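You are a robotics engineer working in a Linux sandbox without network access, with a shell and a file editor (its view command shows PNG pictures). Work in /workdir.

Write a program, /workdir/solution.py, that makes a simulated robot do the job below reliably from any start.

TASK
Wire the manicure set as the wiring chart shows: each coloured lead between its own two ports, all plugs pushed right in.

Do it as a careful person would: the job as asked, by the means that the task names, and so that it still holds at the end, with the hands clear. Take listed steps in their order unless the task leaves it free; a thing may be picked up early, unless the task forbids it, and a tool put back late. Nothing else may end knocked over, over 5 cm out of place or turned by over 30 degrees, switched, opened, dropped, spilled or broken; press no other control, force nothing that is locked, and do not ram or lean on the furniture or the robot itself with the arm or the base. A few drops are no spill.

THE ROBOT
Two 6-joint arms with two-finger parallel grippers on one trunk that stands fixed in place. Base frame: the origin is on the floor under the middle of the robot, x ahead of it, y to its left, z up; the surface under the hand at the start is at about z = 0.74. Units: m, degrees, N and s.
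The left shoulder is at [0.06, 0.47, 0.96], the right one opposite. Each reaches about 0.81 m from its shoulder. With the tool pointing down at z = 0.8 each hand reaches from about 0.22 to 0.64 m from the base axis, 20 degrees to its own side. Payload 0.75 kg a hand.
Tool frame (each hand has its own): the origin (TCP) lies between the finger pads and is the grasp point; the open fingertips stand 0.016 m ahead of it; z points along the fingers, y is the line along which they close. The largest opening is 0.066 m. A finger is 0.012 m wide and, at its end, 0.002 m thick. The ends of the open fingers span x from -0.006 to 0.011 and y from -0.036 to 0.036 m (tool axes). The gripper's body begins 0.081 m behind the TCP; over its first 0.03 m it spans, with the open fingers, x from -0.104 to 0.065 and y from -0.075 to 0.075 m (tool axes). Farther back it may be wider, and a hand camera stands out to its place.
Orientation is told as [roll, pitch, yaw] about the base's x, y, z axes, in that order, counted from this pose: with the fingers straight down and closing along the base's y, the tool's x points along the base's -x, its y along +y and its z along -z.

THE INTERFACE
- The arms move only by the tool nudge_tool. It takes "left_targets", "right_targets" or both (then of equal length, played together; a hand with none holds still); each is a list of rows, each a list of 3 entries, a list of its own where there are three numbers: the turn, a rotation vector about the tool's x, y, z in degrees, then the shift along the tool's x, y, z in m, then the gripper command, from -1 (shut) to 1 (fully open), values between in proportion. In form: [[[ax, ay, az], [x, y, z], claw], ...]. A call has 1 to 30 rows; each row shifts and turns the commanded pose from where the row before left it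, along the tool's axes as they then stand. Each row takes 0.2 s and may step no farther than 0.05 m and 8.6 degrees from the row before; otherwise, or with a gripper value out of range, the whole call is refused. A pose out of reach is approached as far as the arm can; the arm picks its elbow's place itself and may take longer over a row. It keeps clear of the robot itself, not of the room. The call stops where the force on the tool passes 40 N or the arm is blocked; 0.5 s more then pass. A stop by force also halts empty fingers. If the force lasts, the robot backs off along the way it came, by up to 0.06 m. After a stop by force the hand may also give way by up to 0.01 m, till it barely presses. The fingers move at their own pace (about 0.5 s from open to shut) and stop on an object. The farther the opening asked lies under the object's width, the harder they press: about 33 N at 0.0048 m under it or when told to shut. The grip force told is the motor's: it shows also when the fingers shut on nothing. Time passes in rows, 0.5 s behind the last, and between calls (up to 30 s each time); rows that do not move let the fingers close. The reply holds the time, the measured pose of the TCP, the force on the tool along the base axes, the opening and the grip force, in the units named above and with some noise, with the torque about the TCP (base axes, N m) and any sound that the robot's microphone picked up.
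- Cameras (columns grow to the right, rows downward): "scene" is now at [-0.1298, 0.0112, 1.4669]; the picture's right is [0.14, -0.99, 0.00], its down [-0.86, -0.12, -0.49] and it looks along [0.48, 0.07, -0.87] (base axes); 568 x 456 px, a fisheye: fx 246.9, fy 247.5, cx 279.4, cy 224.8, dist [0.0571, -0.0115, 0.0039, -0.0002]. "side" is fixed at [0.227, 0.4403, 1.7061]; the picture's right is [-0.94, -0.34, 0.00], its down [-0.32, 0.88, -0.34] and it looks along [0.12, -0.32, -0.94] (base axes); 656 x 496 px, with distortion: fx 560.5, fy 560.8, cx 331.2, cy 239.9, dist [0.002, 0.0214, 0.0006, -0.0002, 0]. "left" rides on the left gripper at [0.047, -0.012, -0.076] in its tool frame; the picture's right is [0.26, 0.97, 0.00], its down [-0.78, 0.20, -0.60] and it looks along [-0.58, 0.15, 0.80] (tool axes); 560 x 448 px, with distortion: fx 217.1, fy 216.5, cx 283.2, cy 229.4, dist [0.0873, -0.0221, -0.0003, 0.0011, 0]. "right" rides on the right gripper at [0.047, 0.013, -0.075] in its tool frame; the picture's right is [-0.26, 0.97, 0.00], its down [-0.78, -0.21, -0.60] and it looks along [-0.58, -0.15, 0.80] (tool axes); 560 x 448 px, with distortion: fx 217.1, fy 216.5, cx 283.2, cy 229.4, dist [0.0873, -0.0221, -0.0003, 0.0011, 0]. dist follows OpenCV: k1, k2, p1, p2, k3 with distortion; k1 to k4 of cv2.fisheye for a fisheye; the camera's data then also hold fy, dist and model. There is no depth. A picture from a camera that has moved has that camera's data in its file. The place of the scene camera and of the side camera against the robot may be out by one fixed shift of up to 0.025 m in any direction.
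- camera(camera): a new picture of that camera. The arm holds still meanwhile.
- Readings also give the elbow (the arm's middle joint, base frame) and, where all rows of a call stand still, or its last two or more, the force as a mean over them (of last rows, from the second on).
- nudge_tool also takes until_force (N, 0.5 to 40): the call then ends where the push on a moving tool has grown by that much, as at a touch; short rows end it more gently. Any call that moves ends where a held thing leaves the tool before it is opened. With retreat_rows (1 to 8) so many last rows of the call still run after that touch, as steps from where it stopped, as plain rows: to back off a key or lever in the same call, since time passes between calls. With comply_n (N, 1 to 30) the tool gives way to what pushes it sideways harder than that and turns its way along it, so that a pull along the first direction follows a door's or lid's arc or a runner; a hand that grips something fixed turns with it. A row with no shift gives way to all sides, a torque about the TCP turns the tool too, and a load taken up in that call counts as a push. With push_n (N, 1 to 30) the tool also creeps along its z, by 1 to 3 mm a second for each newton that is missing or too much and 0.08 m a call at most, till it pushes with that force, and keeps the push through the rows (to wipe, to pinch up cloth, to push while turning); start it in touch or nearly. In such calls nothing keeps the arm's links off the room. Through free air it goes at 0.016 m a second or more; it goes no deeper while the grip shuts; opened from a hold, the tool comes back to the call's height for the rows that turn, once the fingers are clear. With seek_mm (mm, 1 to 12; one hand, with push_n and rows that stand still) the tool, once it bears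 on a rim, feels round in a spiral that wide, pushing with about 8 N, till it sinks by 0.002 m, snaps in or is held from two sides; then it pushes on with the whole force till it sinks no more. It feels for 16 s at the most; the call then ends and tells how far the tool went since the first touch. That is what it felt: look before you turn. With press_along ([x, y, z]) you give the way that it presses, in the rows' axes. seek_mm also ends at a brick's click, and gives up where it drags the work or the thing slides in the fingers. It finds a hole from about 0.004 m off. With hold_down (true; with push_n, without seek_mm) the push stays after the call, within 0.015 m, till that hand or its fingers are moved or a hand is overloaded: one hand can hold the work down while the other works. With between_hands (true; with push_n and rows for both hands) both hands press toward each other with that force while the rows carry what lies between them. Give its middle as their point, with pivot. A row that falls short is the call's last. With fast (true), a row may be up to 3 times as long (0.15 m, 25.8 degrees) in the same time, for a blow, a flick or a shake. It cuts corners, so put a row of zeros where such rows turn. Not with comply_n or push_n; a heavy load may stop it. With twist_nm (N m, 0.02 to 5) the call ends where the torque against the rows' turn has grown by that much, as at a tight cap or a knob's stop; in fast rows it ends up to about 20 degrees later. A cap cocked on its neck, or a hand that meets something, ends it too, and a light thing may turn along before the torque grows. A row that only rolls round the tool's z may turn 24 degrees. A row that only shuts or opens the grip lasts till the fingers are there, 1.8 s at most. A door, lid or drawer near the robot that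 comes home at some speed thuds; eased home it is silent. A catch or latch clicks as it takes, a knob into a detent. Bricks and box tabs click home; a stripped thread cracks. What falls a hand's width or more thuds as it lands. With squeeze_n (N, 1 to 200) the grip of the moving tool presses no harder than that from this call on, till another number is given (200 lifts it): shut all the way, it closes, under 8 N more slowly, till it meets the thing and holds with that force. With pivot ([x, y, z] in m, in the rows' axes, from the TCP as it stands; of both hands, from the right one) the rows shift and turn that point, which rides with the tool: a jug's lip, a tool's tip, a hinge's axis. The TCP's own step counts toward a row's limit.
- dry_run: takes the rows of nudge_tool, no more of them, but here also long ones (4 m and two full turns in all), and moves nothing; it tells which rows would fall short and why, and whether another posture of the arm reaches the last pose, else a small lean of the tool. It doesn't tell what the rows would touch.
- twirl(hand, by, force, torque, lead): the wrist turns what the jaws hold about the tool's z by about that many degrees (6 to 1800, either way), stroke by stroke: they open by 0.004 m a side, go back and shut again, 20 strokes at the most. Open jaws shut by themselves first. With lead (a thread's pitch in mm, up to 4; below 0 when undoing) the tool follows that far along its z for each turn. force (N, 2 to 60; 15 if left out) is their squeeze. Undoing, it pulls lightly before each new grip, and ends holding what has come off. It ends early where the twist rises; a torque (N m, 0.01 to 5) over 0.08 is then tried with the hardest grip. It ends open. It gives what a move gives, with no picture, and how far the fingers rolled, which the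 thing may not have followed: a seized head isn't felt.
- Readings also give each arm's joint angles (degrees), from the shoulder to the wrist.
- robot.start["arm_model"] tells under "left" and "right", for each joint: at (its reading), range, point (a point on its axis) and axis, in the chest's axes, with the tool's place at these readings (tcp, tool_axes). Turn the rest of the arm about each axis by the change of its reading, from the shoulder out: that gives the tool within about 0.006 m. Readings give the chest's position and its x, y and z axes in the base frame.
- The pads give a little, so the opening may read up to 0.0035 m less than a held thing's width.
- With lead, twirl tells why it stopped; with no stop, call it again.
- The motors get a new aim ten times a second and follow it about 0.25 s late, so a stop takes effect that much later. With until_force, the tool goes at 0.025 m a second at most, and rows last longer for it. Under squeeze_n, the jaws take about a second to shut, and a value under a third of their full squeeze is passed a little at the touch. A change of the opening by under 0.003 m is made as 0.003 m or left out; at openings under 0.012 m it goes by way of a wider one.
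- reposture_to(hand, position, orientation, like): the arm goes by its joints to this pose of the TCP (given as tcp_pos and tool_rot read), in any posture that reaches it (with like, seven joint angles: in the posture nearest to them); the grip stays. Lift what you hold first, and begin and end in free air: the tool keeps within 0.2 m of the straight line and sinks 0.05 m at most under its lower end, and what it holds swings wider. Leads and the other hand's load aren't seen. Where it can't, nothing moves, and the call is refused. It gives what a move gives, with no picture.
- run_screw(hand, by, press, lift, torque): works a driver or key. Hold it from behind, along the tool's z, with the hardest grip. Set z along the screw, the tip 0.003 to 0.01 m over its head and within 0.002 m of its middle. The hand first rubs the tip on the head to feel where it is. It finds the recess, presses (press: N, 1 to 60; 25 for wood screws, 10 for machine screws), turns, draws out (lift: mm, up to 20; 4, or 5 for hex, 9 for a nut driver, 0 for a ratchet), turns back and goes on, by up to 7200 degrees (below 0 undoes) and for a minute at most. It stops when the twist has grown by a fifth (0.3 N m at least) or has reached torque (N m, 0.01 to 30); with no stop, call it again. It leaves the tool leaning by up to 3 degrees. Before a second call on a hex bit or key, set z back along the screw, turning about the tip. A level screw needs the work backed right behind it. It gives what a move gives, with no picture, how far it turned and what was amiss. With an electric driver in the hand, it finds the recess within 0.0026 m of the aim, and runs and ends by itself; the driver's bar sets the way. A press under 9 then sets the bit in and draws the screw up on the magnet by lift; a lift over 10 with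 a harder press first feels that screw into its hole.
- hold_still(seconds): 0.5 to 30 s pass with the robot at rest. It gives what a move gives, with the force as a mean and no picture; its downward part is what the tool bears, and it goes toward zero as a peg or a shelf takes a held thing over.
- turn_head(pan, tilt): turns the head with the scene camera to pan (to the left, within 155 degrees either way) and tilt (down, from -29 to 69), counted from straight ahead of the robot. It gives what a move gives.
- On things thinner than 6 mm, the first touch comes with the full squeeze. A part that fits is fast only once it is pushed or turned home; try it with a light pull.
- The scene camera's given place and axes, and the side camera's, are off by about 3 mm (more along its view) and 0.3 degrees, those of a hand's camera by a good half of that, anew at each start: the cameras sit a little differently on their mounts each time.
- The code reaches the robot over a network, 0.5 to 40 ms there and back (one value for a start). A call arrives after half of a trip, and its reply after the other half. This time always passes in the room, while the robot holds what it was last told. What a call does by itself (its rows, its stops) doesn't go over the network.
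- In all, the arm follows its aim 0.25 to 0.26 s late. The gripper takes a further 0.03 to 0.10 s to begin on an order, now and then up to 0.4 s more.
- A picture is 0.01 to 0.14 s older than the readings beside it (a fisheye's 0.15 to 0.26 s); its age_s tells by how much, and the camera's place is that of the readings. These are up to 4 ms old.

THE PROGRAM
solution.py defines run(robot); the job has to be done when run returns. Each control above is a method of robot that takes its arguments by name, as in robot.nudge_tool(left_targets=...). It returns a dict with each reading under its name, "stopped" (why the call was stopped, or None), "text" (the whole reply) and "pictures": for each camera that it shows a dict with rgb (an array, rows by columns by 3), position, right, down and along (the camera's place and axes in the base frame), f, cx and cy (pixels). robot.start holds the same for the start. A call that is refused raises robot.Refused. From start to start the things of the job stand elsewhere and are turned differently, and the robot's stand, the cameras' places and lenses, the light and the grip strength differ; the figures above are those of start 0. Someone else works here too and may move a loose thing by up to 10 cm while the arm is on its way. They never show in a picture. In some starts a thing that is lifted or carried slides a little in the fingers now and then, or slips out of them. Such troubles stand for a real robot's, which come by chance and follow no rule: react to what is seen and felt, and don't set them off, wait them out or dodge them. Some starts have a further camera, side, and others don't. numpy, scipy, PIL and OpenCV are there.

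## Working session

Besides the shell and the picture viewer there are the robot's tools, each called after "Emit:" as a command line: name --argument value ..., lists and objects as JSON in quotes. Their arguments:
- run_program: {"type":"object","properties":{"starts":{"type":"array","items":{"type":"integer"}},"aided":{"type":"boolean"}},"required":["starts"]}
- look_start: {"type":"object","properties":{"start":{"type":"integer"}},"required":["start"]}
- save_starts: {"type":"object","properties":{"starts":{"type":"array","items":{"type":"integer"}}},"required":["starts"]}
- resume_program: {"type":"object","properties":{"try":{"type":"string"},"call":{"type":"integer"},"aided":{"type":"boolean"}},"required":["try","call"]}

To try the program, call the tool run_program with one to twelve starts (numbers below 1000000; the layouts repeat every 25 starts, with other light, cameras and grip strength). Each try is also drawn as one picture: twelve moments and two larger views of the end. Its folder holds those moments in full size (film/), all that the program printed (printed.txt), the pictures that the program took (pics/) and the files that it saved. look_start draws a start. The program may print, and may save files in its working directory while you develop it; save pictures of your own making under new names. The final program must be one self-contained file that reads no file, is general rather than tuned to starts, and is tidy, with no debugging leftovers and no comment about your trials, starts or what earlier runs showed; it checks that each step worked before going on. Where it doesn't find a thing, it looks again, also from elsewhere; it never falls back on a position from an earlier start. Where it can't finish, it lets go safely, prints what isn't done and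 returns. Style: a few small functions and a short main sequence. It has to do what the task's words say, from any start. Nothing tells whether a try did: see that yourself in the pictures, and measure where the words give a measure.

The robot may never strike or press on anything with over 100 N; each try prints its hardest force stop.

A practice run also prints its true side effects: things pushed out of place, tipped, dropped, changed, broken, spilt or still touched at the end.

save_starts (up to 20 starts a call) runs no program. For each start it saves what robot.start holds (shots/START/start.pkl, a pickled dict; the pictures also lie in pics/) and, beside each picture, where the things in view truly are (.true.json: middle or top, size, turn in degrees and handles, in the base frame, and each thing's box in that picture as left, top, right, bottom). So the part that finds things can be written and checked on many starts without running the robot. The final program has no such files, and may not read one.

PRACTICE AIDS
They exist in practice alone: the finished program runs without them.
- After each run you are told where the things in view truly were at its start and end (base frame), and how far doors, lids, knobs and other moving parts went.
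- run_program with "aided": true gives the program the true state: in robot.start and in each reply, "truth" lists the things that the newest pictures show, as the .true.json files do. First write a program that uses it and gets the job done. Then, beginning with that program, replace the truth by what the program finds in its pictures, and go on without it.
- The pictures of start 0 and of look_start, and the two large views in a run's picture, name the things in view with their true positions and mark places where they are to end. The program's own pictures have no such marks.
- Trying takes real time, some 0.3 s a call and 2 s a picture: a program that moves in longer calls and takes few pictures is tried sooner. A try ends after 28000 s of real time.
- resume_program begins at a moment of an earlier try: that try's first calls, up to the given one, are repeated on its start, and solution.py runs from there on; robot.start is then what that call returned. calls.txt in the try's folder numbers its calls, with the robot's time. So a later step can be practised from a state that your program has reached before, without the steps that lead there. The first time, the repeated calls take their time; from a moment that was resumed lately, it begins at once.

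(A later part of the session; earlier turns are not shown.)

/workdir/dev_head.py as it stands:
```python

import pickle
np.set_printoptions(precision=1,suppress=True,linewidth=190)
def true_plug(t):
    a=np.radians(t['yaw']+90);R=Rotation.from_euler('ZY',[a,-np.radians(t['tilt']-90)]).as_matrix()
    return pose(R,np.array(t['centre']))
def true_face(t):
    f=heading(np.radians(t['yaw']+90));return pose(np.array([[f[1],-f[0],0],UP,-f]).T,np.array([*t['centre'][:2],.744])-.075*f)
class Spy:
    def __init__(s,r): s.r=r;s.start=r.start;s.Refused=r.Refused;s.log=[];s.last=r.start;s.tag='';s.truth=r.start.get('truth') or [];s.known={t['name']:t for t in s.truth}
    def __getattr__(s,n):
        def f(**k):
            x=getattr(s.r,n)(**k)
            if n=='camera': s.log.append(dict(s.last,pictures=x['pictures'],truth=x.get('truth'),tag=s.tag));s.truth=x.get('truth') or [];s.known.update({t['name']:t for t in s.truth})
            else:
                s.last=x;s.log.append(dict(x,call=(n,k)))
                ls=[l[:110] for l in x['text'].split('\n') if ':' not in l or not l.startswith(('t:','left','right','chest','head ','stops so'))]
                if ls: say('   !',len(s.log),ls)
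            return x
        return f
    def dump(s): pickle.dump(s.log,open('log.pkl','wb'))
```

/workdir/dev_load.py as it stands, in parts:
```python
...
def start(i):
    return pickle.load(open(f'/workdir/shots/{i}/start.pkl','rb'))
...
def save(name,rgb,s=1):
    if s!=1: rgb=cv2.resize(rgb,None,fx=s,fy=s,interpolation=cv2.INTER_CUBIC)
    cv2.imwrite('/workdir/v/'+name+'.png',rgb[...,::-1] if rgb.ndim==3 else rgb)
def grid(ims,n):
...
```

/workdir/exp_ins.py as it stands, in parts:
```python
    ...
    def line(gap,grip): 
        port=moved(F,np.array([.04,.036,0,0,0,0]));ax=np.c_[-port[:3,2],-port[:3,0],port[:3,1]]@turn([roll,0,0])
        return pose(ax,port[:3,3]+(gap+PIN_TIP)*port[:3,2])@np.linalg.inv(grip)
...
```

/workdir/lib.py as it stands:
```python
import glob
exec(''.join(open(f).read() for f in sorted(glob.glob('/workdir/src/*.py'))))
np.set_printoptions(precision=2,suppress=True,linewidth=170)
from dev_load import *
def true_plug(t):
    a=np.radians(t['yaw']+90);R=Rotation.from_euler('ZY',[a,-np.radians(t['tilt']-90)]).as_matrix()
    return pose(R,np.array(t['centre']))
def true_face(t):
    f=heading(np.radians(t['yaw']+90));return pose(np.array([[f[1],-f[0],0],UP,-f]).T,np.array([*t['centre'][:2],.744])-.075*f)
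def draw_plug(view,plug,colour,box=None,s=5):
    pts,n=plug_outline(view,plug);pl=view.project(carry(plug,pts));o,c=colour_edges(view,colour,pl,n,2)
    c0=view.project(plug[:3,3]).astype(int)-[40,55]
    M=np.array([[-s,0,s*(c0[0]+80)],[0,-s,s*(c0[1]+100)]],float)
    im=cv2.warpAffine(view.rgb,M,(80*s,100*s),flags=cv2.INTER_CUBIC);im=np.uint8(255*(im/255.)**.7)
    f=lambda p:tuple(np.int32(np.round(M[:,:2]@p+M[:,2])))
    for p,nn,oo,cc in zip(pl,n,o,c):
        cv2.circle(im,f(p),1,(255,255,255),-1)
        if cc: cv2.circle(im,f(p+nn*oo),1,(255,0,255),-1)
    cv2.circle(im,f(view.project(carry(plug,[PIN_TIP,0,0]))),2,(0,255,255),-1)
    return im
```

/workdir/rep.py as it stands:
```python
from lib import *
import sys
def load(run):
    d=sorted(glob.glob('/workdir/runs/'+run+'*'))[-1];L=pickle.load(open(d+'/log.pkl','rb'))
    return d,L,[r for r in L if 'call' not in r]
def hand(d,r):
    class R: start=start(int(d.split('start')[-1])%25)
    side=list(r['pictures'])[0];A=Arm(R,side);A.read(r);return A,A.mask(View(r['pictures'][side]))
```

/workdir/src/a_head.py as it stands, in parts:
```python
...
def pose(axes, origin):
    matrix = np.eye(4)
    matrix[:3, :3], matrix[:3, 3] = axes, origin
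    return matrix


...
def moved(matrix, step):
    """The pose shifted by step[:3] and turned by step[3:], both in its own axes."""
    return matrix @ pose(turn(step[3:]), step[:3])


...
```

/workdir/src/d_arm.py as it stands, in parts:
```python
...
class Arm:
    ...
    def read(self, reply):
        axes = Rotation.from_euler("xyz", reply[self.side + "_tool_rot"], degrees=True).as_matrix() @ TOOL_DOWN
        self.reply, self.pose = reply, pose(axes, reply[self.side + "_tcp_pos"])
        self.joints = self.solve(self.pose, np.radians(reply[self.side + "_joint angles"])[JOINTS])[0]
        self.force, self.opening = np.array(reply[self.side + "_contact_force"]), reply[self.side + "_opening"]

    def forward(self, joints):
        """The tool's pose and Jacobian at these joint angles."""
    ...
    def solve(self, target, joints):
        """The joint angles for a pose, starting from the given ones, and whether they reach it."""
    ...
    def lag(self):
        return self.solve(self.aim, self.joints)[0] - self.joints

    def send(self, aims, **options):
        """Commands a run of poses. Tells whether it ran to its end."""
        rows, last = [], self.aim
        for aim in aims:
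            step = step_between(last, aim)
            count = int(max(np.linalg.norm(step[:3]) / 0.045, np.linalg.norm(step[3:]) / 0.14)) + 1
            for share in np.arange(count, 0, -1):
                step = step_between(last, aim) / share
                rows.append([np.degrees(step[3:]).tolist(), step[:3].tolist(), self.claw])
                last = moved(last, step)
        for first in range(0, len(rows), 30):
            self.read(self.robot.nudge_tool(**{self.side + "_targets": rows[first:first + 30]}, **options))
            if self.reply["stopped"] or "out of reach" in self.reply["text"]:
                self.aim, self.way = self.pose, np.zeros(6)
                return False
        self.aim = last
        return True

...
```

```bash
cd /workdir; cat > t7.py <<'E'
from rep import *
import matplotlib; matplotlib.use('Agg'); import matplotlib.pyplot as plt
d,L,P=load(sys.argv[1])
class R: start=start(int(d.split('start')[-1])%25)
arms={s:Arm(R,s) for s in('left','right')};D={s:[] for s in arms}
for n,r in enumerate(L):
    if 'call' not in r or r['call'][0]!='nudge_tool':continue
    k=r['call'][1];side='left' if 'left_targets' in k else 'right';A=arms[side];rows=k[side+'_targets'];q0=A.joints
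    c=[A.solve(A.aim,A.joints)[0]]
    for row in rows:A.aim=moved(A.aim,np.r_[row[1],np.radians(row[0])]);c.append(A.solve(A.aim,c[-1])[0])
    A.read(r)
    if r['stopped']:A.aim=A.pose;continue
    D[side].append(np.r_[n,len(rows),np.degrees(A.joints-q0),np.degrees(A.lag()),np.degrees(c[-1]-c[-2])])
fig,ax=plt.subplots(6,1,figsize=(14,11))
for s,a in D.items():
    a=np.array(a)
    for j in range(6):
        dq=a[:,2+j] if 0 else np.where(a[:,1]>2,a[:,14+j],a[:,2+j]);ax[j].scatter(a[:,0],a[:,8+j],c=np.where(dq>.1,'r',np.where(dq<-.1,'b','k')),s=np.where(np.abs(dq)>1,30,8),marker='o' if s=='right' else 'x');ax[j].grid(True)
plt.tight_layout();plt.savefig('v/g1.png',dpi=90)
E
python t7.py 015
```

```text
Traceback (most recent call last):
  File "/workdir/t7.py", line 2, in <module>
    import matplotlib; matplotlib.use('Agg'); import matplotlib.pyplot as plt
    ^^^^^^^^^^^^^^^^^
ModuleNotFoundError: No module named 'matplotlib'
```

```bash
cd /workdir; python - <<'E'
s=open('t7.py').read()
s=s.replace("import matplotlib; matplotlib.use('Agg'); import matplotlib.pyplot as plt\n","")
s=s[:s.index('fig,ax')]+'''
im=np.full((6*170,1500,3),255,np.uint8);sx=1480/len(L)
for j in range(6):
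    for v in(-2,-1,0,1,2):cv2.line(im,(0,int(j*170+85-v*38)),(1500,int(j*170+85-v*38)),(150,150,150) if v==0 else (225,225,225))
for s,a in D.items():
    a=np.array(a)
    for j in range(6):
        dq=np.where(a[:,1]>2,a[:,14+j],a[:,2+j])
        for n,l,q in zip(a[:,0],a[:,8+j],dq):cv2.circle(im,(int(10+n*sx),int(j*170+85-np.clip(l,-2.2,2.2)*38)),4 if abs(q)>1 else 2,(255,0,0) if q>.1 else (0,0,255) if q<-.1 else (0,160,0),-1 if s=='right' else 1)
save('g1',im)
'''
open('lagplot.py','w').write(s)
E
python lagplot.py 015 && echo ok
```

```text
ok
```

View /workdir/v/g1.png

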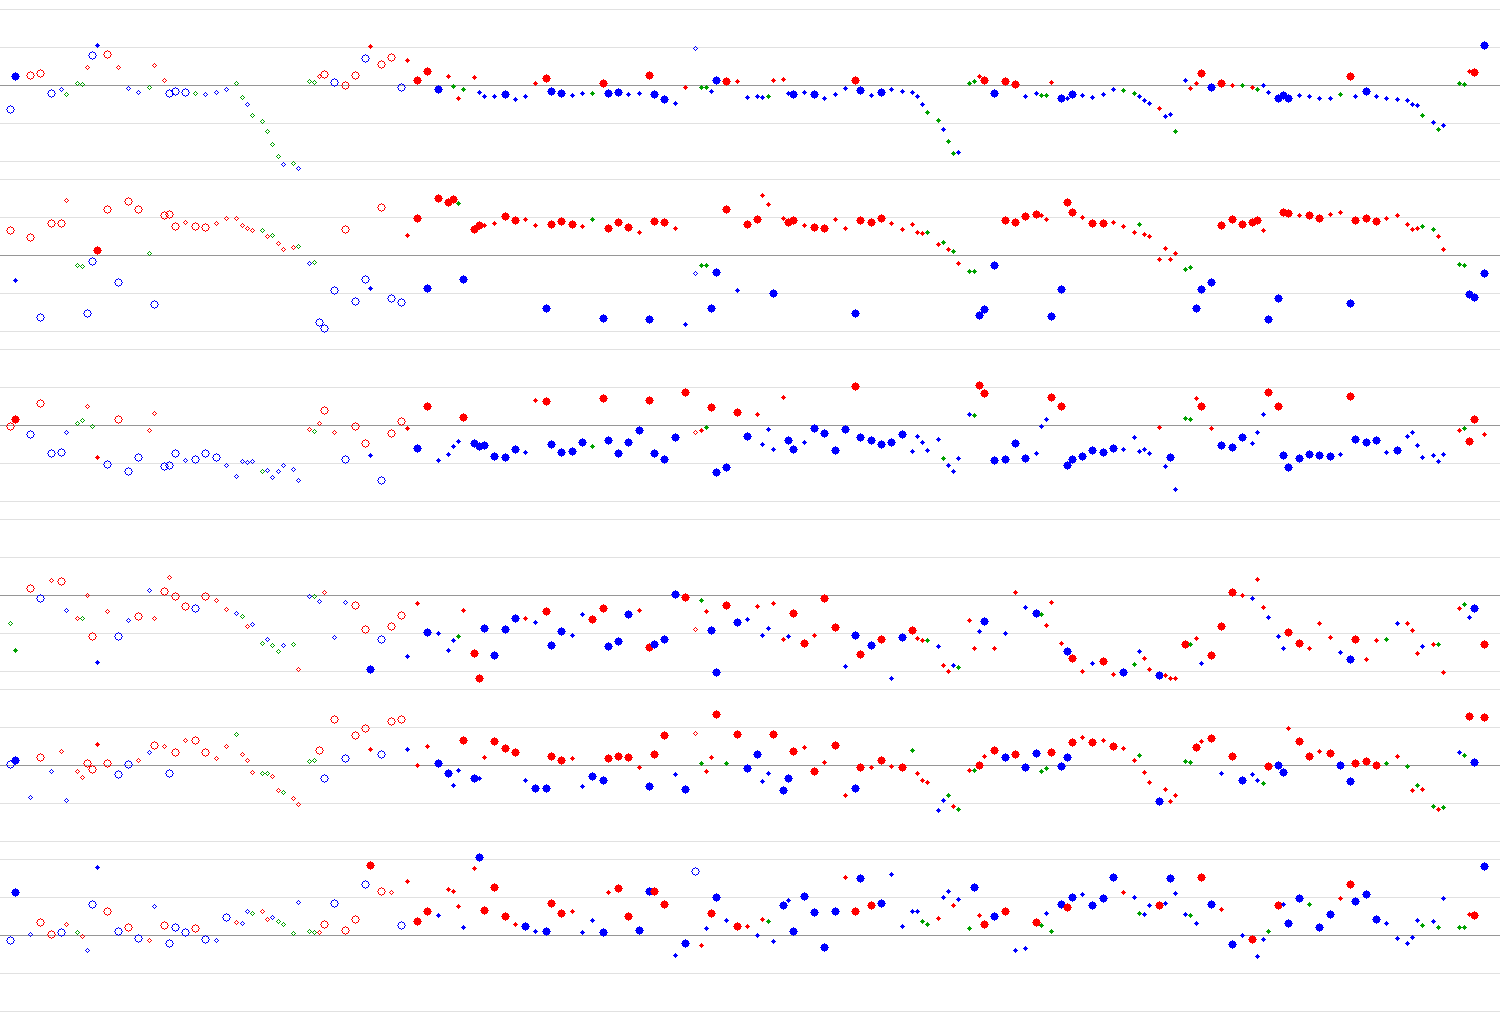

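```bash
cd /workdir; cat > fitlag.py <<'E'
from rep import *
S=[]
for run in sys.argv[1:]:
    d,L,P=load(run)
    class R: start=start(int(d.split('start')[-1])%25)
    arms={s:Arm(R,s) for s in('left','right')}
    for n,r in enumerate(L):
        if 'call' not in r or r['call'][0]!='nudge_tool':continue
        k=r['call'][1];side='left' if 'left_targets' in k else 'right';A=arms[side];rows=k[side+'_targets'];q0=A.joints;p0=A.pose
        c=[A.solve(A.aim,A.joints)[0]]
        for row in rows:A.aim=moved(A.aim,np.r_[row[1],np.radians(row[0])]);c.append(A.solve(A.aim,c[-1])[0])
        A.read(r)
        if r['stopped']:A.aim=A.pose
        nxt=L[n+1].get('tag','') if n+1<len(L) else ''
        dist=np.linalg.norm((A.pose-p0)[:3,3])
        S.append(dict(key=(run,side),q0=q0,q=A.joints,c=np.array(c[1:]),J=A.forward(A.joints)[1],R=A.pose[:3,:3],run=nxt=='look' and .003<dist<.03 and A.pose[0,3]-p0[0,3]>.002 and np.linalg.norm(A.force)<26,stop=r['stopped']))
def errs(x,g):
    sag=np.radians([0,x[0],x[1],0,0,0]);F=np.radians(x[2:8]);out=[];off=np.zeros(6);first=True
    for s in S:
        if not s['run']:first=True;continue
        q=s['q0'];o=np.linalg.solve(s['J'],off)
        for c in s['c']:q=np.clip(q,c+o-sag-F,c+o-sag+F)
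        e=s['J']@(s['q']-q);off=off+(.8 if first else g)*e
        tip=e[:3]+np.cross(e[3:],s['R']@[-.024,0,.017])
        if not first:out.append(tip[1:]*1e3)
        first=False
    return np.array(out)
x0=np.array([-.33,.08,.25,1.17,.65,.25,.35,.2])
for g in(0,.2,.4,.6,1):
    r=least_squares(lambda x:np.r_[errs(x,g).ravel(),(x-x0)/.15],x0,loss='soft_l1',diff_step=.03)
    e=errs(r.x,g);print(g,len(e),errs(x0,g).std(0),r.x,e.std(0),np.percentile(np.linalg.norm(e,axis=1),[50,90]))
E
python fitlag.py 015
```

```text
0 42 [0.65 0.83] [-0.38  0.04  0.21  1.12  0.64  0.21  0.28  0.18] [0.62 0.82] [0.93 1.58]
0.2 42 [0.59 0.8 ] [-0.36  0.07  0.18  1.14  0.59  0.17  0.25  0.16] [0.55 0.75] [0.77 1.49]
0.4 42 [0.58 0.78] [-0.35  0.06  0.17  1.15  0.57  0.16  0.26  0.16] [0.54 0.71] [0.73 1.35]
0.6 42 [0.58 0.77] [-0.35  0.07  0.17  1.15  0.56  0.15  0.26  0.17] [0.54 0.7 ] [0.73 1.29]
1 42 [0.6  0.78] [-0.34  0.08  0.16  1.16  0.56  0.14  0.26  0.17] [0.55 0.7 ] [0.73 1.28]
```

```bash
cd /workdir; wc -l src/*.py dev_head.py dev_tail.py; cat src/a_head.py src/b_face.py
```

```text
   96 src/a_head.py
  157 src/b_face.py
  127 src/c_plug.py
  131 src/d_arm.py
   32 src/e_scene.py
   74 src/f_plan.py
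   65 src/g_take.py
   85 src/h_plug_in.py
   75 src/i_main.py
   21 dev_head.py
   45 dev_tail.py
  908 total
"""Wires the manicure set: finds each lead's plugs, carries them to their ports and pushes them home."""
from functools import lru_cache
from itertools import product

import cv2
import numpy as np
from scipy.optimize import least_squares
from scipy.spatial.transform import Rotation

TABLE = 0.74
UP = np.array([0.0, 0.0, 1.0])
TOOL_DOWN = np.diag([-1.0, 1.0, -1.0])


# ---------------------------------------------------------------- geometry

def unit(v):
    return v / np.linalg.norm(v, axis=-1, keepdims=True)


def turn(vector):
    return Rotation.from_rotvec(vector).as_matrix()


def turn_of(matrix):
    return Rotation.from_matrix(matrix).as_rotvec()


def heading(yaw):
    return np.array([np.cos(yaw), np.sin(yaw), 0.0])


def yaw_of(v):
    return np.arctan2(v[1], v[0])


def pose(axes, origin):
    matrix = np.eye(4)
    matrix[:3, :3], matrix[:3, 3] = axes, origin
    return matrix


def carry(matrix, points):
    return np.asarray(points) @ matrix[:3, :3].T + matrix[:3, 3]


def moved(matrix, step):
    """The pose shifted by step[:3] and turned by step[3:], both in its own axes."""
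    return matrix @ pose(turn(step[3:]), step[:3])


def shifted(matrix, offset):
    return pose(matrix[:3, :3], matrix[:3, 3] + offset)


def step_between(start, end):
    relative = np.linalg.inv(start) @ end
    return np.r_[relative[:3, 3], turn_of(relative[:3, :3])]


class View:
    """One picture with its lens and the pose that the robot gives for its camera."""

    def __init__(self, picture):
        self.rgb = picture["rgb"]
        self.grey = self.rgb[..., 1].astype(np.float32)
        axes = np.array([picture["right"], picture["down"], picture["along"]]).T
        self.pose = pose(Rotation.from_matrix(axes).as_matrix(), picture["position"])
        self.focal = np.array([picture["f"], picture.get("fy", picture["f"])])
        self.centre = np.array([picture["cx"], picture["cy"]])
        self.dist = np.array(picture.get("dist", np.zeros(5)), float)
        self.fisheye = picture.get("model") == "fisheye"
        self.free = np.ones(self.grey.shape, np.uint8)

    def pixels(self, points):
        """Pixels of points given in the camera's own axes."""
        depth = np.maximum(points[..., 2], 1e-4)
        x, y, d = points[..., 0] / depth, points[..., 1] / depth, self.dist
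        if self.fisheye:
            radius = np.hypot(x, y) + 1e-12
            a = np.arctan(radius)
            k = a * (1 + d[0] * a ** 2 + d[1] * a ** 4 + d[2] * a ** 6 + d[3] * a ** 8) / radius
            return np.stack([x * k, y * k], -1) * self.focal + self.centre
        r2 = np.minimum(x * x + y * y, 3.5)
        k = 1 + d[0] * r2 + d[1] * r2 ** 2 + d[4] * r2 ** 3
        bent = [x * k + 2 * d[2] * x * y + d[3] * (r2 + 2 * x * x), y * k + d[2] * (r2 + 2 * y * y) + 2 * d[3] * x * y]
        return np.stack(bent, -1) * self.focal + self.centre

    def project(self, points):
        return self.pixels(carry(np.linalg.inv(self.pose), points))

    def sample(self, image, points):
        """The image's values at a grid of points given in the base frame."""
        at = self.project(points).astype(np.float32)
        return cv2.remap(image, at[..., 0], at[..., 1], cv2.INTER_LINEAR)


# ---------------------------------------------------------------- the units' front faces
# Face axes: to the right, up, and out towards the robot, from the middle of the lower edge.

PORT_HEIGHT, RING_RADIUS, HOLE_RADIUS = 0.036, 0.009, 0.0035
# Lettering in mm: baseline, height, and where one letter gives way to the next, counted from the word's middle.
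WORDS = {
    "POWER": (53.4, 9.0, [-23.4, -15.4, -6.1, 6.4, 14.5, 23.3]),
    "MOTOR": (53.3, 9.2, [-23.6, -13.4, -3.3, 4.2, 14.3, 23.7]),
    "FAN": (50.6, 13.6, [-18.0, -8.6, 5.2, 17.9]),
    "LAMP": (51.6, 12.1, [-23.1, -13.8, -1.3, 12.1, 23.5]),
    "DRILL": (51.8, 11.4, [-23.4, -12.0, -0.3, 3.9, 14.1, 23.9]),
    "NAIL LAMP": (3.0, 13.6, [-30.9, -23.2, -14.9, -11.2, -3.8, -1.3, 4.4, 12.7, 22.6, 30.6]),
    "DUST EXTRACTOR": (3.2, 12.7, [-49.5, -41.5, -33.5, -26.3, -19.7, -16.1, -10.3, -2.8, 3.8, 11.4, 18.9, 26.9, 33.0, 41.5, 49.4]),
    "POWER HUB": (3.5, 12.7, [-34.2, -27.1, -19.0, -7.7, -1.5, 6.3, 9.7, 17.9, 26.4, 34.5]),
    "DRILL CONTROL": (3.1, 12.8, [-43.7, -35.6, -27.8, -24.2, -17.7, -10.9, -8.9, -0.9, 7.5, 15.2, 21.9, 29.3, 37.8, 44.5]),
    "HANDPIECE DOCK": (5.4, 9.2, [-35.8, -30.0, -24.1, -18.7, -12.5, -7.1, -4.7, -0.3, 5.7, 10.3, 12.6, 18.5, 24.3, 30.1, 35.6]),
}
STROKE = {"label": 0.14, "name": 0.115}
GAP = {"label": 0.13, "name": 0.125}
# The ports from left to right, as the chart has them too: unit, label, place along the face.
PORTS = [("NAIL LAMP", "POWER", 0.05), ("DUST EXTRACTOR", "POWER", 0.035),
         ("POWER HUB", "FAN", -0.06), ("POWER HUB", "LAMP", 0.0), ("POWER HUB", "DRILL", 0.06),
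         ("DRILL CONTROL", "POWER", -0.04), ("DRILL CONTROL", "MOTOR", 0.04), ("HANDPIECE DOCK", "MOTOR", 0.0)]
DARK_INK = ("NAIL LAMP", "DUST EXTRACTOR")
CELL = 0.0005


@lru_cache(None)
def glyph(letter, stroke):
    """A letter's ink, 100 pixels each way, with a blank border."""
    ink = np.zeros((200, 200), np.uint8)
    cv2.putText(ink, letter, (25, 160), cv2.FONT_HERSHEY_SIMPLEX, 4, 255, round(110 * stroke))
    x, y, w, h = cv2.boundingRect(ink) if ink.any() else (0, 0, 1, 1)
    return np.pad(cv2.resize(ink[y:y + h, x:x + w], (100, 100)), 1).astype(np.float32) / 255


def word_ink(text, kind, u, v, blur):
    """The blurred ink of a word on a regular grid of places, in mm."""
    baseline, height, edges = WORDS[text]
    fine_u, fine_v = np.meshgrid(np.arange(u.min() - 6, u.max() + 6, 0.125), np.arange(v.min() - 6, v.max() + 6, 0.125))
    ink, gap = 0, GAP[kind] * height
    for letter, left, right in zip(text, edges, edges[1:]):
        across = (fine_u - left - gap / 2) / (right - left - gap) * 100 + 0.5
        down = (baseline + height - fine_v) / height * 100 + 0.5
        ink = ink + cv2.remap(glyph(letter, STROKE[kind]), np.float32(across), np.float32(down), cv2.INTER_LINEAR)
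    return cv2.GaussianBlur(ink, (0, 0), blur * 8)[48::4, 48::4][:u.shape[0], :u.shape[1]]


@lru_cache(None)
def face_marks(name, blur):
    """Each word and ring of a face as a grid of points with its blurred layers of ink."""
    marks, labels = [], [(label, place) for owner, label, place in PORTS if owner == name]
    for text, place in labels + [(name, 0.0)]:
        baseline, height, edges = WORDS[text]
        u, v = np.meshgrid(np.arange(edges[0] - 1.5, edges[-1] + 1.5, 0.5), baseline + np.arange(-1.5, height + 2, 0.5))
        ink = word_ink(text, "name" if text == name else "label", u, v, blur)
        marks.append((np.stack([u / 1e3 + place, v / 1e3, 0 * u], -1), [-ink if name in DARK_INK else ink]))
    for _, place in labels:
        u, v = np.meshgrid(*[np.arange(-0.012, 0.0121, CELL)] * 2)
        hole, ring = (1 / (1 + np.exp((np.hypot(u, v) - r) * 1700 / blur)) for r in (HOLE_RADIUS, RING_RADIUS))
        marks.append((np.stack([u + place, v + PORT_HEIGHT, 0 * u], -1), [-hole, ring]))
    return marks


def mark_equations(view, face, points, layers, blur):
    """Normal equations for the face's pose from one mark, and how well the mark matches."""
    world = carry(face, points)
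    seen = view.sample(view.free * np.float32(1), world) > 0.99
    grey = view.sample(view.grey, world)
    if blur > 0.7:
        sigma = np.sqrt(blur ** 2 - 0.7 ** 2) / (1e3 * CELL)
        grey = cv2.GaussianBlur(grey * seen, (0, 0), sigma) / (cv2.GaussianBlur(np.float32(seen), (0, 0), sigma) + 1e-6)
    if seen.sum() < 150 or layers[0][seen].std() + layers[-1][seen].std() < 0.12:
        return None
    spots, grey = points[seen], grey[seen]
    offset = (spots[:, :2] - spots[:, :2].mean(0)) * 100
    shading = np.c_[np.ones(len(spots)), offset, offset[:, 0] ** 2]
    basis = np.c_[np.array([layer[seen] for layer in layers]).T, shading]
    fit = np.linalg.lstsq(basis, grey, rcond=None)[0]
    residual = grey - basis @ fit
    unexplained = grey - shading @ np.linalg.lstsq(shading, grey, rcond=None)[0]
    match = np.sqrt(max(0, 1 - residual.var() / (unexplained.var() + 1))) * (fit[0] > 0 or len(layers) > 1)
    dv, du = (slope[seen] / CELL for slope in np.gradient(sum(a * layer for a, layer in zip(fit, layers))))
    sight = spots - carry(np.linalg.inv(face), view.pose[:3, 3])
    slope = np.c_[du, dv, -(du * sight[:, 0] + dv * sight[:, 1]) / sight[:, 2]]
    jacobian = -np.c_[slope, np.cross(spots, slope)]
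    jacobian -= basis @ np.linalg.lstsq(basis, jacobian, rcond=None)[0]
    noise = residual.var() + 1
    weight = match ** 4 / (1 + residual ** 2 / (4 * noise)) / (noise * 25 * blur ** 2)
    return jacobian.T * weight @ jacobian, jacobian.T * weight @ residual, match, seen.sum()


def align_face(view, name, face, prior, stiffness, blurs=(2.5, 2.5, 2.5, 1.5, 1.5, 1.5, 0.8, 0.8, 0.8, 0.8)):
    """Refines a face's pose in one picture. Gives the pose, its information, the match and the area seen."""
    for blur in blurs:
        parts = [mark_equations(view, face, *mark, blur) for mark in face_marks(name, blur)]
        parts = [part for part in parts if part]
        if not parts:
            return face, stiffness, 0.0, 0.0
        information = stiffness + sum(part[0] for part in parts)
        pull = sum(part[1] for part in parts) + stiffness @ step_between(face, prior)
        face = moved(face, np.linalg.solve(information, pull))
    area = sum(part[3] for part in parts)
    return face, information, sum(part[2] * part[3] for part in parts) / area, area * CELL ** 2



def detail(image, seen):
    """The strokes in a picture of 1 mm cells, without its shading."""
    fine, coarse = (cv2.GaussianBlur(image * seen, (0, 0), s) / (cv2.GaussianBlur(seen, (0, 0), s) + 1e-6) for s in (0.9, 3))
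    return np.float32((fine - coarse) * seen)


@lru_cache(None)
def face_template(name):
    ink, support = np.zeros((2, 70, 201), np.float32)
    for points, layers in face_marks(name, 0.8):
        columns, rows = (np.round(points[..., :2] * 1e3).astype(int) + [100, 0]).T
        ink[rows, columns] = (layers[0] + sum(layers[1:]) * (0.0 if name in DARK_INK else 0.8)).T
        support[rows, columns] = 1
    return detail(ink, support), support


def face_guesses(view, name, guess, reach, twist):
    """The best places for a face round a guess, by correlation at several depths and slants."""
    ink, support = face_template(name)
    margin, found = round(reach * 1e3), []
    u, v = np.meshgrid(np.arange(-100 - margin, 101 + margin), np.arange(-margin, 70 + margin))
    grid, eye = np.stack([u, v, 0 * u], -1) / 1e3, carry(np.linalg.inv(guess), view.pose[:3, 3])
    pivot = pose(np.eye(3), [np.clip(eye[0], -0.06, 0.06), PORT_HEIGHT, 0])
    slants = np.arange(-twist, twist + 0.01, 0.05)
    for depth, yaw, roll in product(np.linspace(-reach, reach, 2 * round(reach / 0.01) + 1) * 0.8, slants, slants):
        plane = moved(guess @ pivot, np.r_[depth * unit(eye - pivot[:3, 3]), 0, yaw, roll]) @ np.linalg.inv(pivot)
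        at = view.project(carry(plane, grid[::5, ::5])).astype(np.float32)
        at = cv2.remap(at, np.float32(u - u[0, 0]) / 5, np.float32(v - v[0, 0]) / 5, cv2.INTER_LINEAR, borderValue=(-999, -999))
        seen = cv2.remap(view.free, at, None, cv2.INTER_NEAREST).astype(np.float32)
        strokes = detail(np.log(cv2.remap(view.grey, at, None, cv2.INTER_LINEAR) + 10), seen)
        strokes /= np.sqrt(cv2.GaussianBlur(strokes ** 2, (0, 0), 4) + 0.03 ** 2)
        agreement, own, other = (cv2.matchTemplate(a, b, cv2.TM_CCORR)
                                 for a, b in ((strokes, ink), (seen, ink ** 2), (strokes ** 2, support)))
        score = agreement / np.sqrt((own + 2) * (other + 50)) * np.maximum(own, 0) ** 0.15
        _, best, _, (column, row) = cv2.minMaxLoc(score)
        found.append((best, moved(plane, np.r_[column - margin, row - margin, 0, 0, 0, 0] / 1e3)))
    return [face for _, face in sorted(found, key=lambda item: -item[0])]


def find_face(view, name, guess, reach, twist=0.05):
    """A face's pose in one picture and its match, from a guess that may be out by reach."""
    stiffness = np.diag(1 / np.array([reach, reach, reach, 0.05, twist + 0.02, twist + 0.02]) ** 2)
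    best = guess, 0.0, 0.0
    for start in face_guesses(view, name, guess, reach, twist)[:3]:
        face, _, match, area = align_face(view, name, start, guess, stiffness, (1.5, 1.5, 1.5, 0.8, 0.8, 0.8))
        best = max(best, (face, match, area), key=lambda fit: fit[1])
        if match > 0.8:
            break
    return best
```

```bash
cd /workdir; cat src/c_plug.py src/d_arm.py
```

```text
# ---------------------------------------------------------------- colours and plugs
# Plug axes: x towards the pin, from the middle of the body.

WOOD = np.array([0.25, -0.38])
# Log red/green and log blue/green, counted from the wood's.
CHROMA = {"yellow": (-0.03, -0.7), "green": (-0.65, -0.25), "red": (0.85, 0.25), "blue": (-0.55, 0.72),
          "pink": (0.13, 0.33), "purple": (0.15, 0.72), "neutral": (-0.2, 0.33), "wood": (0.0, 0.0)}
LEADS = {"yellow": (0.3, 0.7, -1), "green": (-0.8, 1, -0.2), "red": (1, -1, 0), "blue": (-1, 0, 1)}
PLUG_RADIUS, BODY_END, PIN_TIP = 0.007, 0.014, 0.024
MAP_CELL = 0.002
PLUG_PARTS = [[(BODY_END, 0.0068), (0.0, 0.0069), (-BODY_END, 0.0069)], [(-BODY_END, 0.00395), (-0.025, 0.00255)]]


@lru_cache(4)
def chroma(view):
    smooth = np.log(cv2.GaussianBlur(np.float32(view.rgb), (0, 0), 0.6) + 4)
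    ratios = np.float32(smooth[..., ::2] - smooth[..., 1:2] - WOOD)
    x, y = np.mgrid[0.3:0.52:0.004, -0.35:0.65:0.004]
    table = view.sample(np.dstack([ratios, view.grey * view.free]), np.dstack([x, y, 0 * x + TABLE])).reshape(-1, 3)
    wood = table[(np.linalg.norm(table[:, :2], axis=1) < 0.45) & (table[:, 2] > 60), :2]
    return ratios - np.median(wood, axis=0) if len(wood) > 100 else ratios


@lru_cache(8)
def tint(view, colour):
    """How much each pixel has of a lead's colour, from 0 to 1."""
    base = np.array(CHROMA["neutral" if colour == "blue" and not view.fisheye else "wood"])
    way = np.array(CHROMA[colour]) - base
    offset = chroma(view) - base
    along = offset @ way / (way @ way)
    aside = np.abs(offset @ unit(np.array([-way[1], way[0]])))
    fitting = np.clip(3 - 2 * aside / (0.08 + 0.2 * np.abs(along)), 0, 1)
    return np.float32(np.clip((along - 0.2) / 0.6, 0, 1) * fitting * np.clip(view.rgb.max(-1) / 15 - 1, 0, 1))


def hide_leads(view):
    coloured = sum(tint(view, colour) for colour in LEADS) > 0.6
    view.free[cv2.dilate(cv2.erode(np.uint8(coloured), np.ones((2, 2))), np.ones((5, 5))) > 0] = 0


def plug_outline(view, plug):
    """Points on the plug's outline in its own axes, and the outward directions in the picture."""
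    points, normals, angles = [], [], np.linspace(0, 2 * np.pi, 36, endpoint=False)
    for part in PLUG_PARTS:
        rims = np.concatenate([np.c_[x + 0 * angles, r * np.cos(angles), r * np.sin(angles)] for x, r in part])
        flat = view.project(carry(plug, rims))
        hull = cv2.convexHull(np.float32(flat), returnPoints=False)[:, 0]
        hull = np.r_[hull, hull[0]]
        run = np.r_[0, np.cumsum(np.linalg.norm(np.diff(flat[hull], axis=0), axis=1))]
        spaced = np.linspace(0, run[-1], 80 if len(part) > 2 else 40, endpoint=False)
        points.append(np.stack([np.interp(spaced, run, c) for c in rims[hull].T], -1))
        line = view.project(carry(plug, points[-1]))
        normals.append(unit(np.roll(line, -1, 0) - np.roll(line, 1, 0))[:, ::-1] * [1, -1])
    return np.concatenate(points), np.concatenate(normals)


def colour_edges(view, colour, places, normals, reach):
    """How far out from each place the lead's colour ends, in pixels, and whether it does so clearly."""
    steps = np.arange(-reach - 3, reach + 3.1, 0.5)
    at = np.float32(places[:, None] + normals[:, None] * steps[:, None])
    contrast = cv2.GaussianBlur(np.float32(view.rgb @ np.array(LEADS[colour], float)), (0, 0), 0.7)
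    contrast, share = (cv2.remap(image, at[..., 0], at[..., 1], cv2.INTER_LINEAR) for image in (contrast, tint(view, colour)))
    fall = contrast[:, 5:-7] - contrast[:, 7:-5]
    clear = (share[:, 2:-10] > 0.45) & (share[:, 12:] < 0.4) & (fall > 2)
    best = np.clip(np.argmax(fall * clear, axis=1), 1, fall.shape[1] - 2)
    before, peak, after = (fall[np.arange(len(best)), best + i] for i in (-1, 0, 1))
    fraction = np.clip((before - after) / np.minimum(2 * (before + after - 2 * peak), -1e-3), -1, 1)
    return steps[6 + best] + fraction / 2, clear[np.arange(len(best)), best] & (peak >= np.maximum(before, after))


def fit_plug(view, colour, prior, spread, hidden=None):
    """Refines a plug's pose in one picture. Gives the pose and the share of its outline that was found."""
    plug = prior
    for reach in (9, 9, 6, 4, 3, 2, 2, 2):
        points, normals = plug_outline(view, plug)
        places = view.project(carry(plug, points))
        offsets, clear = colour_edges(view, colour, places, normals, reach)
        if hidden:
            clear &= ~hidden(points)
        nudged = [view.project(carry(moved(plug, step), points)) for step in np.eye(6) * 1e-5]
        jacobian = ((np.array(nudged) - places) * normals).sum(-1).T / 1e-5
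        weight = clear / (1 + (offsets / (0.25 * reach)) ** 2) / (0.5 * reach) ** 2
        stiffness = np.diag(1 / np.asarray(spread) ** 2)
        pull = jacobian.T * weight @ offsets + stiffness @ step_between(plug, prior)
        plug = moved(plug, np.linalg.solve(jacobian.T * weight @ jacobian + stiffness, pull))
    return plug, np.mean(clear & (np.abs(offsets) < 1))


def table_grid(middle, reach):
    x, y = np.meshgrid(*[np.arange(m - r, m + r, MAP_CELL) for m, r in zip(middle, reach)], indexing="ij")
    return np.stack([x, y, 0 * x + middle[2]], -1)


def correlate(image, pattern):
    return cv2.filter2D(np.float32(image), -1, np.float32(pattern), borderType=cv2.BORDER_CONSTANT)


@lru_cache(None)
def plug_patterns():
    """For each heading, what a lying plug looks like from above: a coloured body and tail with bare sides."""
    x, y = np.mgrid[-20:21, -20:21] * MAP_CELL
    patterns = {}
    for yaw in np.radians(np.arange(-180, 180, 7.5)):
        along, across = x * np.cos(yaw) + y * np.sin(yaw), np.abs(y * np.cos(yaw) - x * np.sin(yaw))
        body = (np.abs(along) < BODY_END) & (np.abs(across - 0.004) < 0.0022)
        tail = (np.abs(along + 0.025) < 0.011) & (across < 0.0025)
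        nose = (np.abs(along - 0.026) < 0.006) & (across < 0.007)
        sides = (np.abs(along + 0.005) < 0.028) & (across < 0.016) & (across > np.where(along < -0.02, 0.006, 0.01))
        parts = zip((body, tail, nose, sides), (0.85, 0.2, -0.4, -0.7))
        patterns[yaw] = cv2.GaussianBlur(np.float32(sum(weight * part / part.sum() for part, weight in parts)), (0, 0), 0.6)
    return patterns


def lying_plugs(view, colour, middle, reach):
    """Plugs of a colour on the table round a place, as (score, pose), the clearest first."""
    grid = table_grid(middle, np.add(reach, 0.04))
    share = view.sample(tint(view, colour) * view.free, grid)
    scores = np.array([correlate(share, pattern) for pattern in plug_patterns().values()])
    best, found = scores.max(0) * (np.abs(grid - middle)[..., :2] <= reach).all(-1), []
    while best.max() > 0.3:
        at = np.unravel_index(best.argmax(), best.shape)
        yaw = list(plug_patterns())[scores[:, at[0], at[1]].argmax()]
        found.append((best[at], pose(turn(UP * yaw), grid[at])))
        best[np.linalg.norm(grid - grid[at] + 0.008 * heading(yaw), axis=-1) < 0.03] = 0
    return found


# ---------------------------------------------------------------- the arms

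JOINTS = [0, 1, 3, 4, 5, 6]
# A joint rests behind its command by its sag, and by its friction against the way that it last moved.
SAG = np.radians([0.0, -0.35, 0.1, -0.2, 0.0, 0.1])
FRICTION = np.radians([0.15, 1.0, 0.45, 0.25, 0.3, 0.2])
STIFFNESS = np.array([250.0, 270.0, 255.0, 115.0, 260.0, 100.0])
OPEN, SHUT = 1.0, -1.0
# Where the right hand's fingers stand in its picture, round a plug and wide open. The left hand's is the mirror image.
FINGERS = {0.0126: [[(381, 448), (291, 186), (293, 172), (420, 190), (495, 193), (560, 240), (900, 448)],
                    [(268, 448), (274, 243), (266, 183), (160, 257), (20, 305), (0, 380), (0, 448)]],
           0.066: [[(503, 448), (350, 183), (350, 153), (560, 155), (640, 155), (720, 160), (900, 448)],
                   [(185, 448), (226, 214), (213, 189), (55, 266), (-110, 305), (-130, 380), (0, 448)]]}


class Trouble(Exception):
    """A step did not work."""


def tool_axes(yaw, tilt, roll):
    """The fingers lean forward by tilt along the heading yaw, and roll about that heading."""
    return Rotation.from_euler("ZXY", [yaw, roll, -tilt]).as_matrix() @ TOOL_DOWN


class Arm:
    def __init__(self, robot, side):
        model = robot.start["arm_model"][side]
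        chest = np.array(robot.start["chest position"])
        self.robot, self.side, self.sign = robot, side, 1 if side == "left" else -1
        self.zero = np.radians(model["at"])[JOINTS]
        self.limits = np.radians(model["range"])[JOINTS].T
        self.points = np.array(model["point"])[JOINTS] + chest
        self.axes = unit(np.array(model["axis"])[JOINTS])
        self.tool = pose(turn(turn_of(np.array(model["tool_axes"]).T)), model["tcp"] + chest)
        self.read(robot.start)
        self.aim, self.way, self.claw = self.pose, np.zeros(6), OPEN

    def read(self, reply):
        axes = Rotation.from_euler("xyz", reply[self.side + "_tool_rot"], degrees=True).as_matrix() @ TOOL_DOWN
        self.reply, self.pose = reply, pose(axes, reply[self.side + "_tcp_pos"])
        self.joints = self.solve(self.pose, np.radians(reply[self.side + "_joint angles"])[JOINTS])[0]
        self.force, self.opening = np.array(reply[self.side + "_contact_force"]), reply[self.side + "_opening"]

    def forward(self, joints):
        """The tool's pose and Jacobian at these joint angles."""
        link, axes, points = np.eye(4), [], []
        for axis, point, spin in zip(self.axes, self.points, turn(self.axes * (joints - self.zero)[:, None])):
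            axes.append(link[:3, :3] @ axis)
            points.append(carry(link, point))
            link = link @ pose(spin, point - spin @ point)
        tool = link @ self.tool
        return tool, np.c_[np.cross(axes, tool[:3, 3] - points), axes].T

    def solve(self, target, joints):
        """The joint angles for a pose, starting from the given ones, and whether they reach it."""
        for _ in range(40):
            tool, jacobian = self.forward(joints)
            error = np.r_[target[:3, 3] - tool[:3, 3], turn_of(target[:3, :3] @ tool[:3, :3].T)]
            if np.abs(error).max() < 1e-5:
                return joints, True
            step = np.linalg.solve(jacobian.T @ jacobian + 1e-5 * np.eye(6), jacobian.T @ error)
            joints = joints + step / max(1, np.abs(step).max() / 0.4)
        return joints, False

    def posture(self, target):
        """The joint angles for a pose with the elbow up and the wrist bent down, or None."""
        azimuth = yaw_of(target[:3, 3] - 0.15 * target[:3, 2] - self.points[1])
        spin = (azimuth - yaw_of(np.cross(target[:3, 1], UP)) + np.pi) % (2 * np.pi) - np.pi
        joints, reached = self.solve(target, np.array([-self.sign * azimuth, 0.5, 1.5, 0.0, 0.8, -self.sign * spin]))
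        within = ((joints > self.limits[0] + 0.05) & (joints < self.limits[1] - 0.05)).all()
        return joints if reached and within and joints[4] > 0.15 else None

    def lag(self):
        return self.solve(self.aim, self.joints)[0] - self.joints

    def send(self, aims, **options):
        """Commands a run of poses. Tells whether it ran to its end."""
        rows, last = [], self.aim
        for aim in aims:
            step = step_between(last, aim)
            count = int(max(np.linalg.norm(step[:3]) / 0.045, np.linalg.norm(step[3:]) / 0.14)) + 1
            for share in np.arange(count, 0, -1):
                step = step_between(last, aim) / share
                rows.append([np.degrees(step[3:]).tolist(), step[:3].tolist(), self.claw])
                last = moved(last, step)
        for first in range(0, len(rows), 30):
            self.read(self.robot.nudge_tool(**{self.side + "_targets": rows[first:first + 30]}, **options))
            if self.reply["stopped"] or "out of reach" in self.reply["text"]:
                self.aim, self.way = self.pose, np.zeros(6)
                return False
        self.aim = last
        return True

    def go(self, *targets, pace=0.025):
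        """Moves through the targets in straight lines, allowing for each joint's sag and friction."""
        joints, here, lag, aims = self.joints, self.pose, self.lag(), []
        for target in targets:
            first, end = joints, self.solve(target, joints)[0]
            count = int(max(np.linalg.norm(target[:3, 3] - here[:3, 3]) / pace, np.abs(end - first).max() / (4 * pace))) + 1
            for share in np.arange(1, count + 1) / count:
                between = first + share * (end - first)
                place = here[:3, 3] + share * (target[:3, 3] - here[:3, 3])
                wanted = self.solve(pose(self.forward(between)[0][:3, :3], place), between)[0]
                way = np.where(np.abs(wanted - joints) > 0.001, np.sign(wanted - joints), self.way)
                lag = np.where(way == self.way, lag, SAG + way * FRICTION)
                joints, self.way = wanted, way
                aims.append(self.forward(joints + lag)[0])
            here = target
        return self.send(aims)

    def relax(self):
        """Stops pressing on whatever the hand touches."""
        self.send([self.forward(self.joints + SAG)[0]])
        self.way = np.zeros(6)

    def grip(self, claw):
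        self.claw = claw
        self.send([self.aim] * 2)

    def look(self):
        return self.mask(View(self.robot.camera(camera=self.side)["pictures"][self.side]))

    def mask(self, view):
        (near, narrow), (far, wide) = FINGERS.items()
        for outline in narrow + (self.opening - near) / (far - near) * np.subtract(wide, narrow):
            outline[:, 0] = view.grey.shape[1] - 1 - outline[:, 0] if self.side == "left" else outline[:, 0]
            cv2.fillPoly(view.free, [np.int32(outline)], 0)
        return view
```

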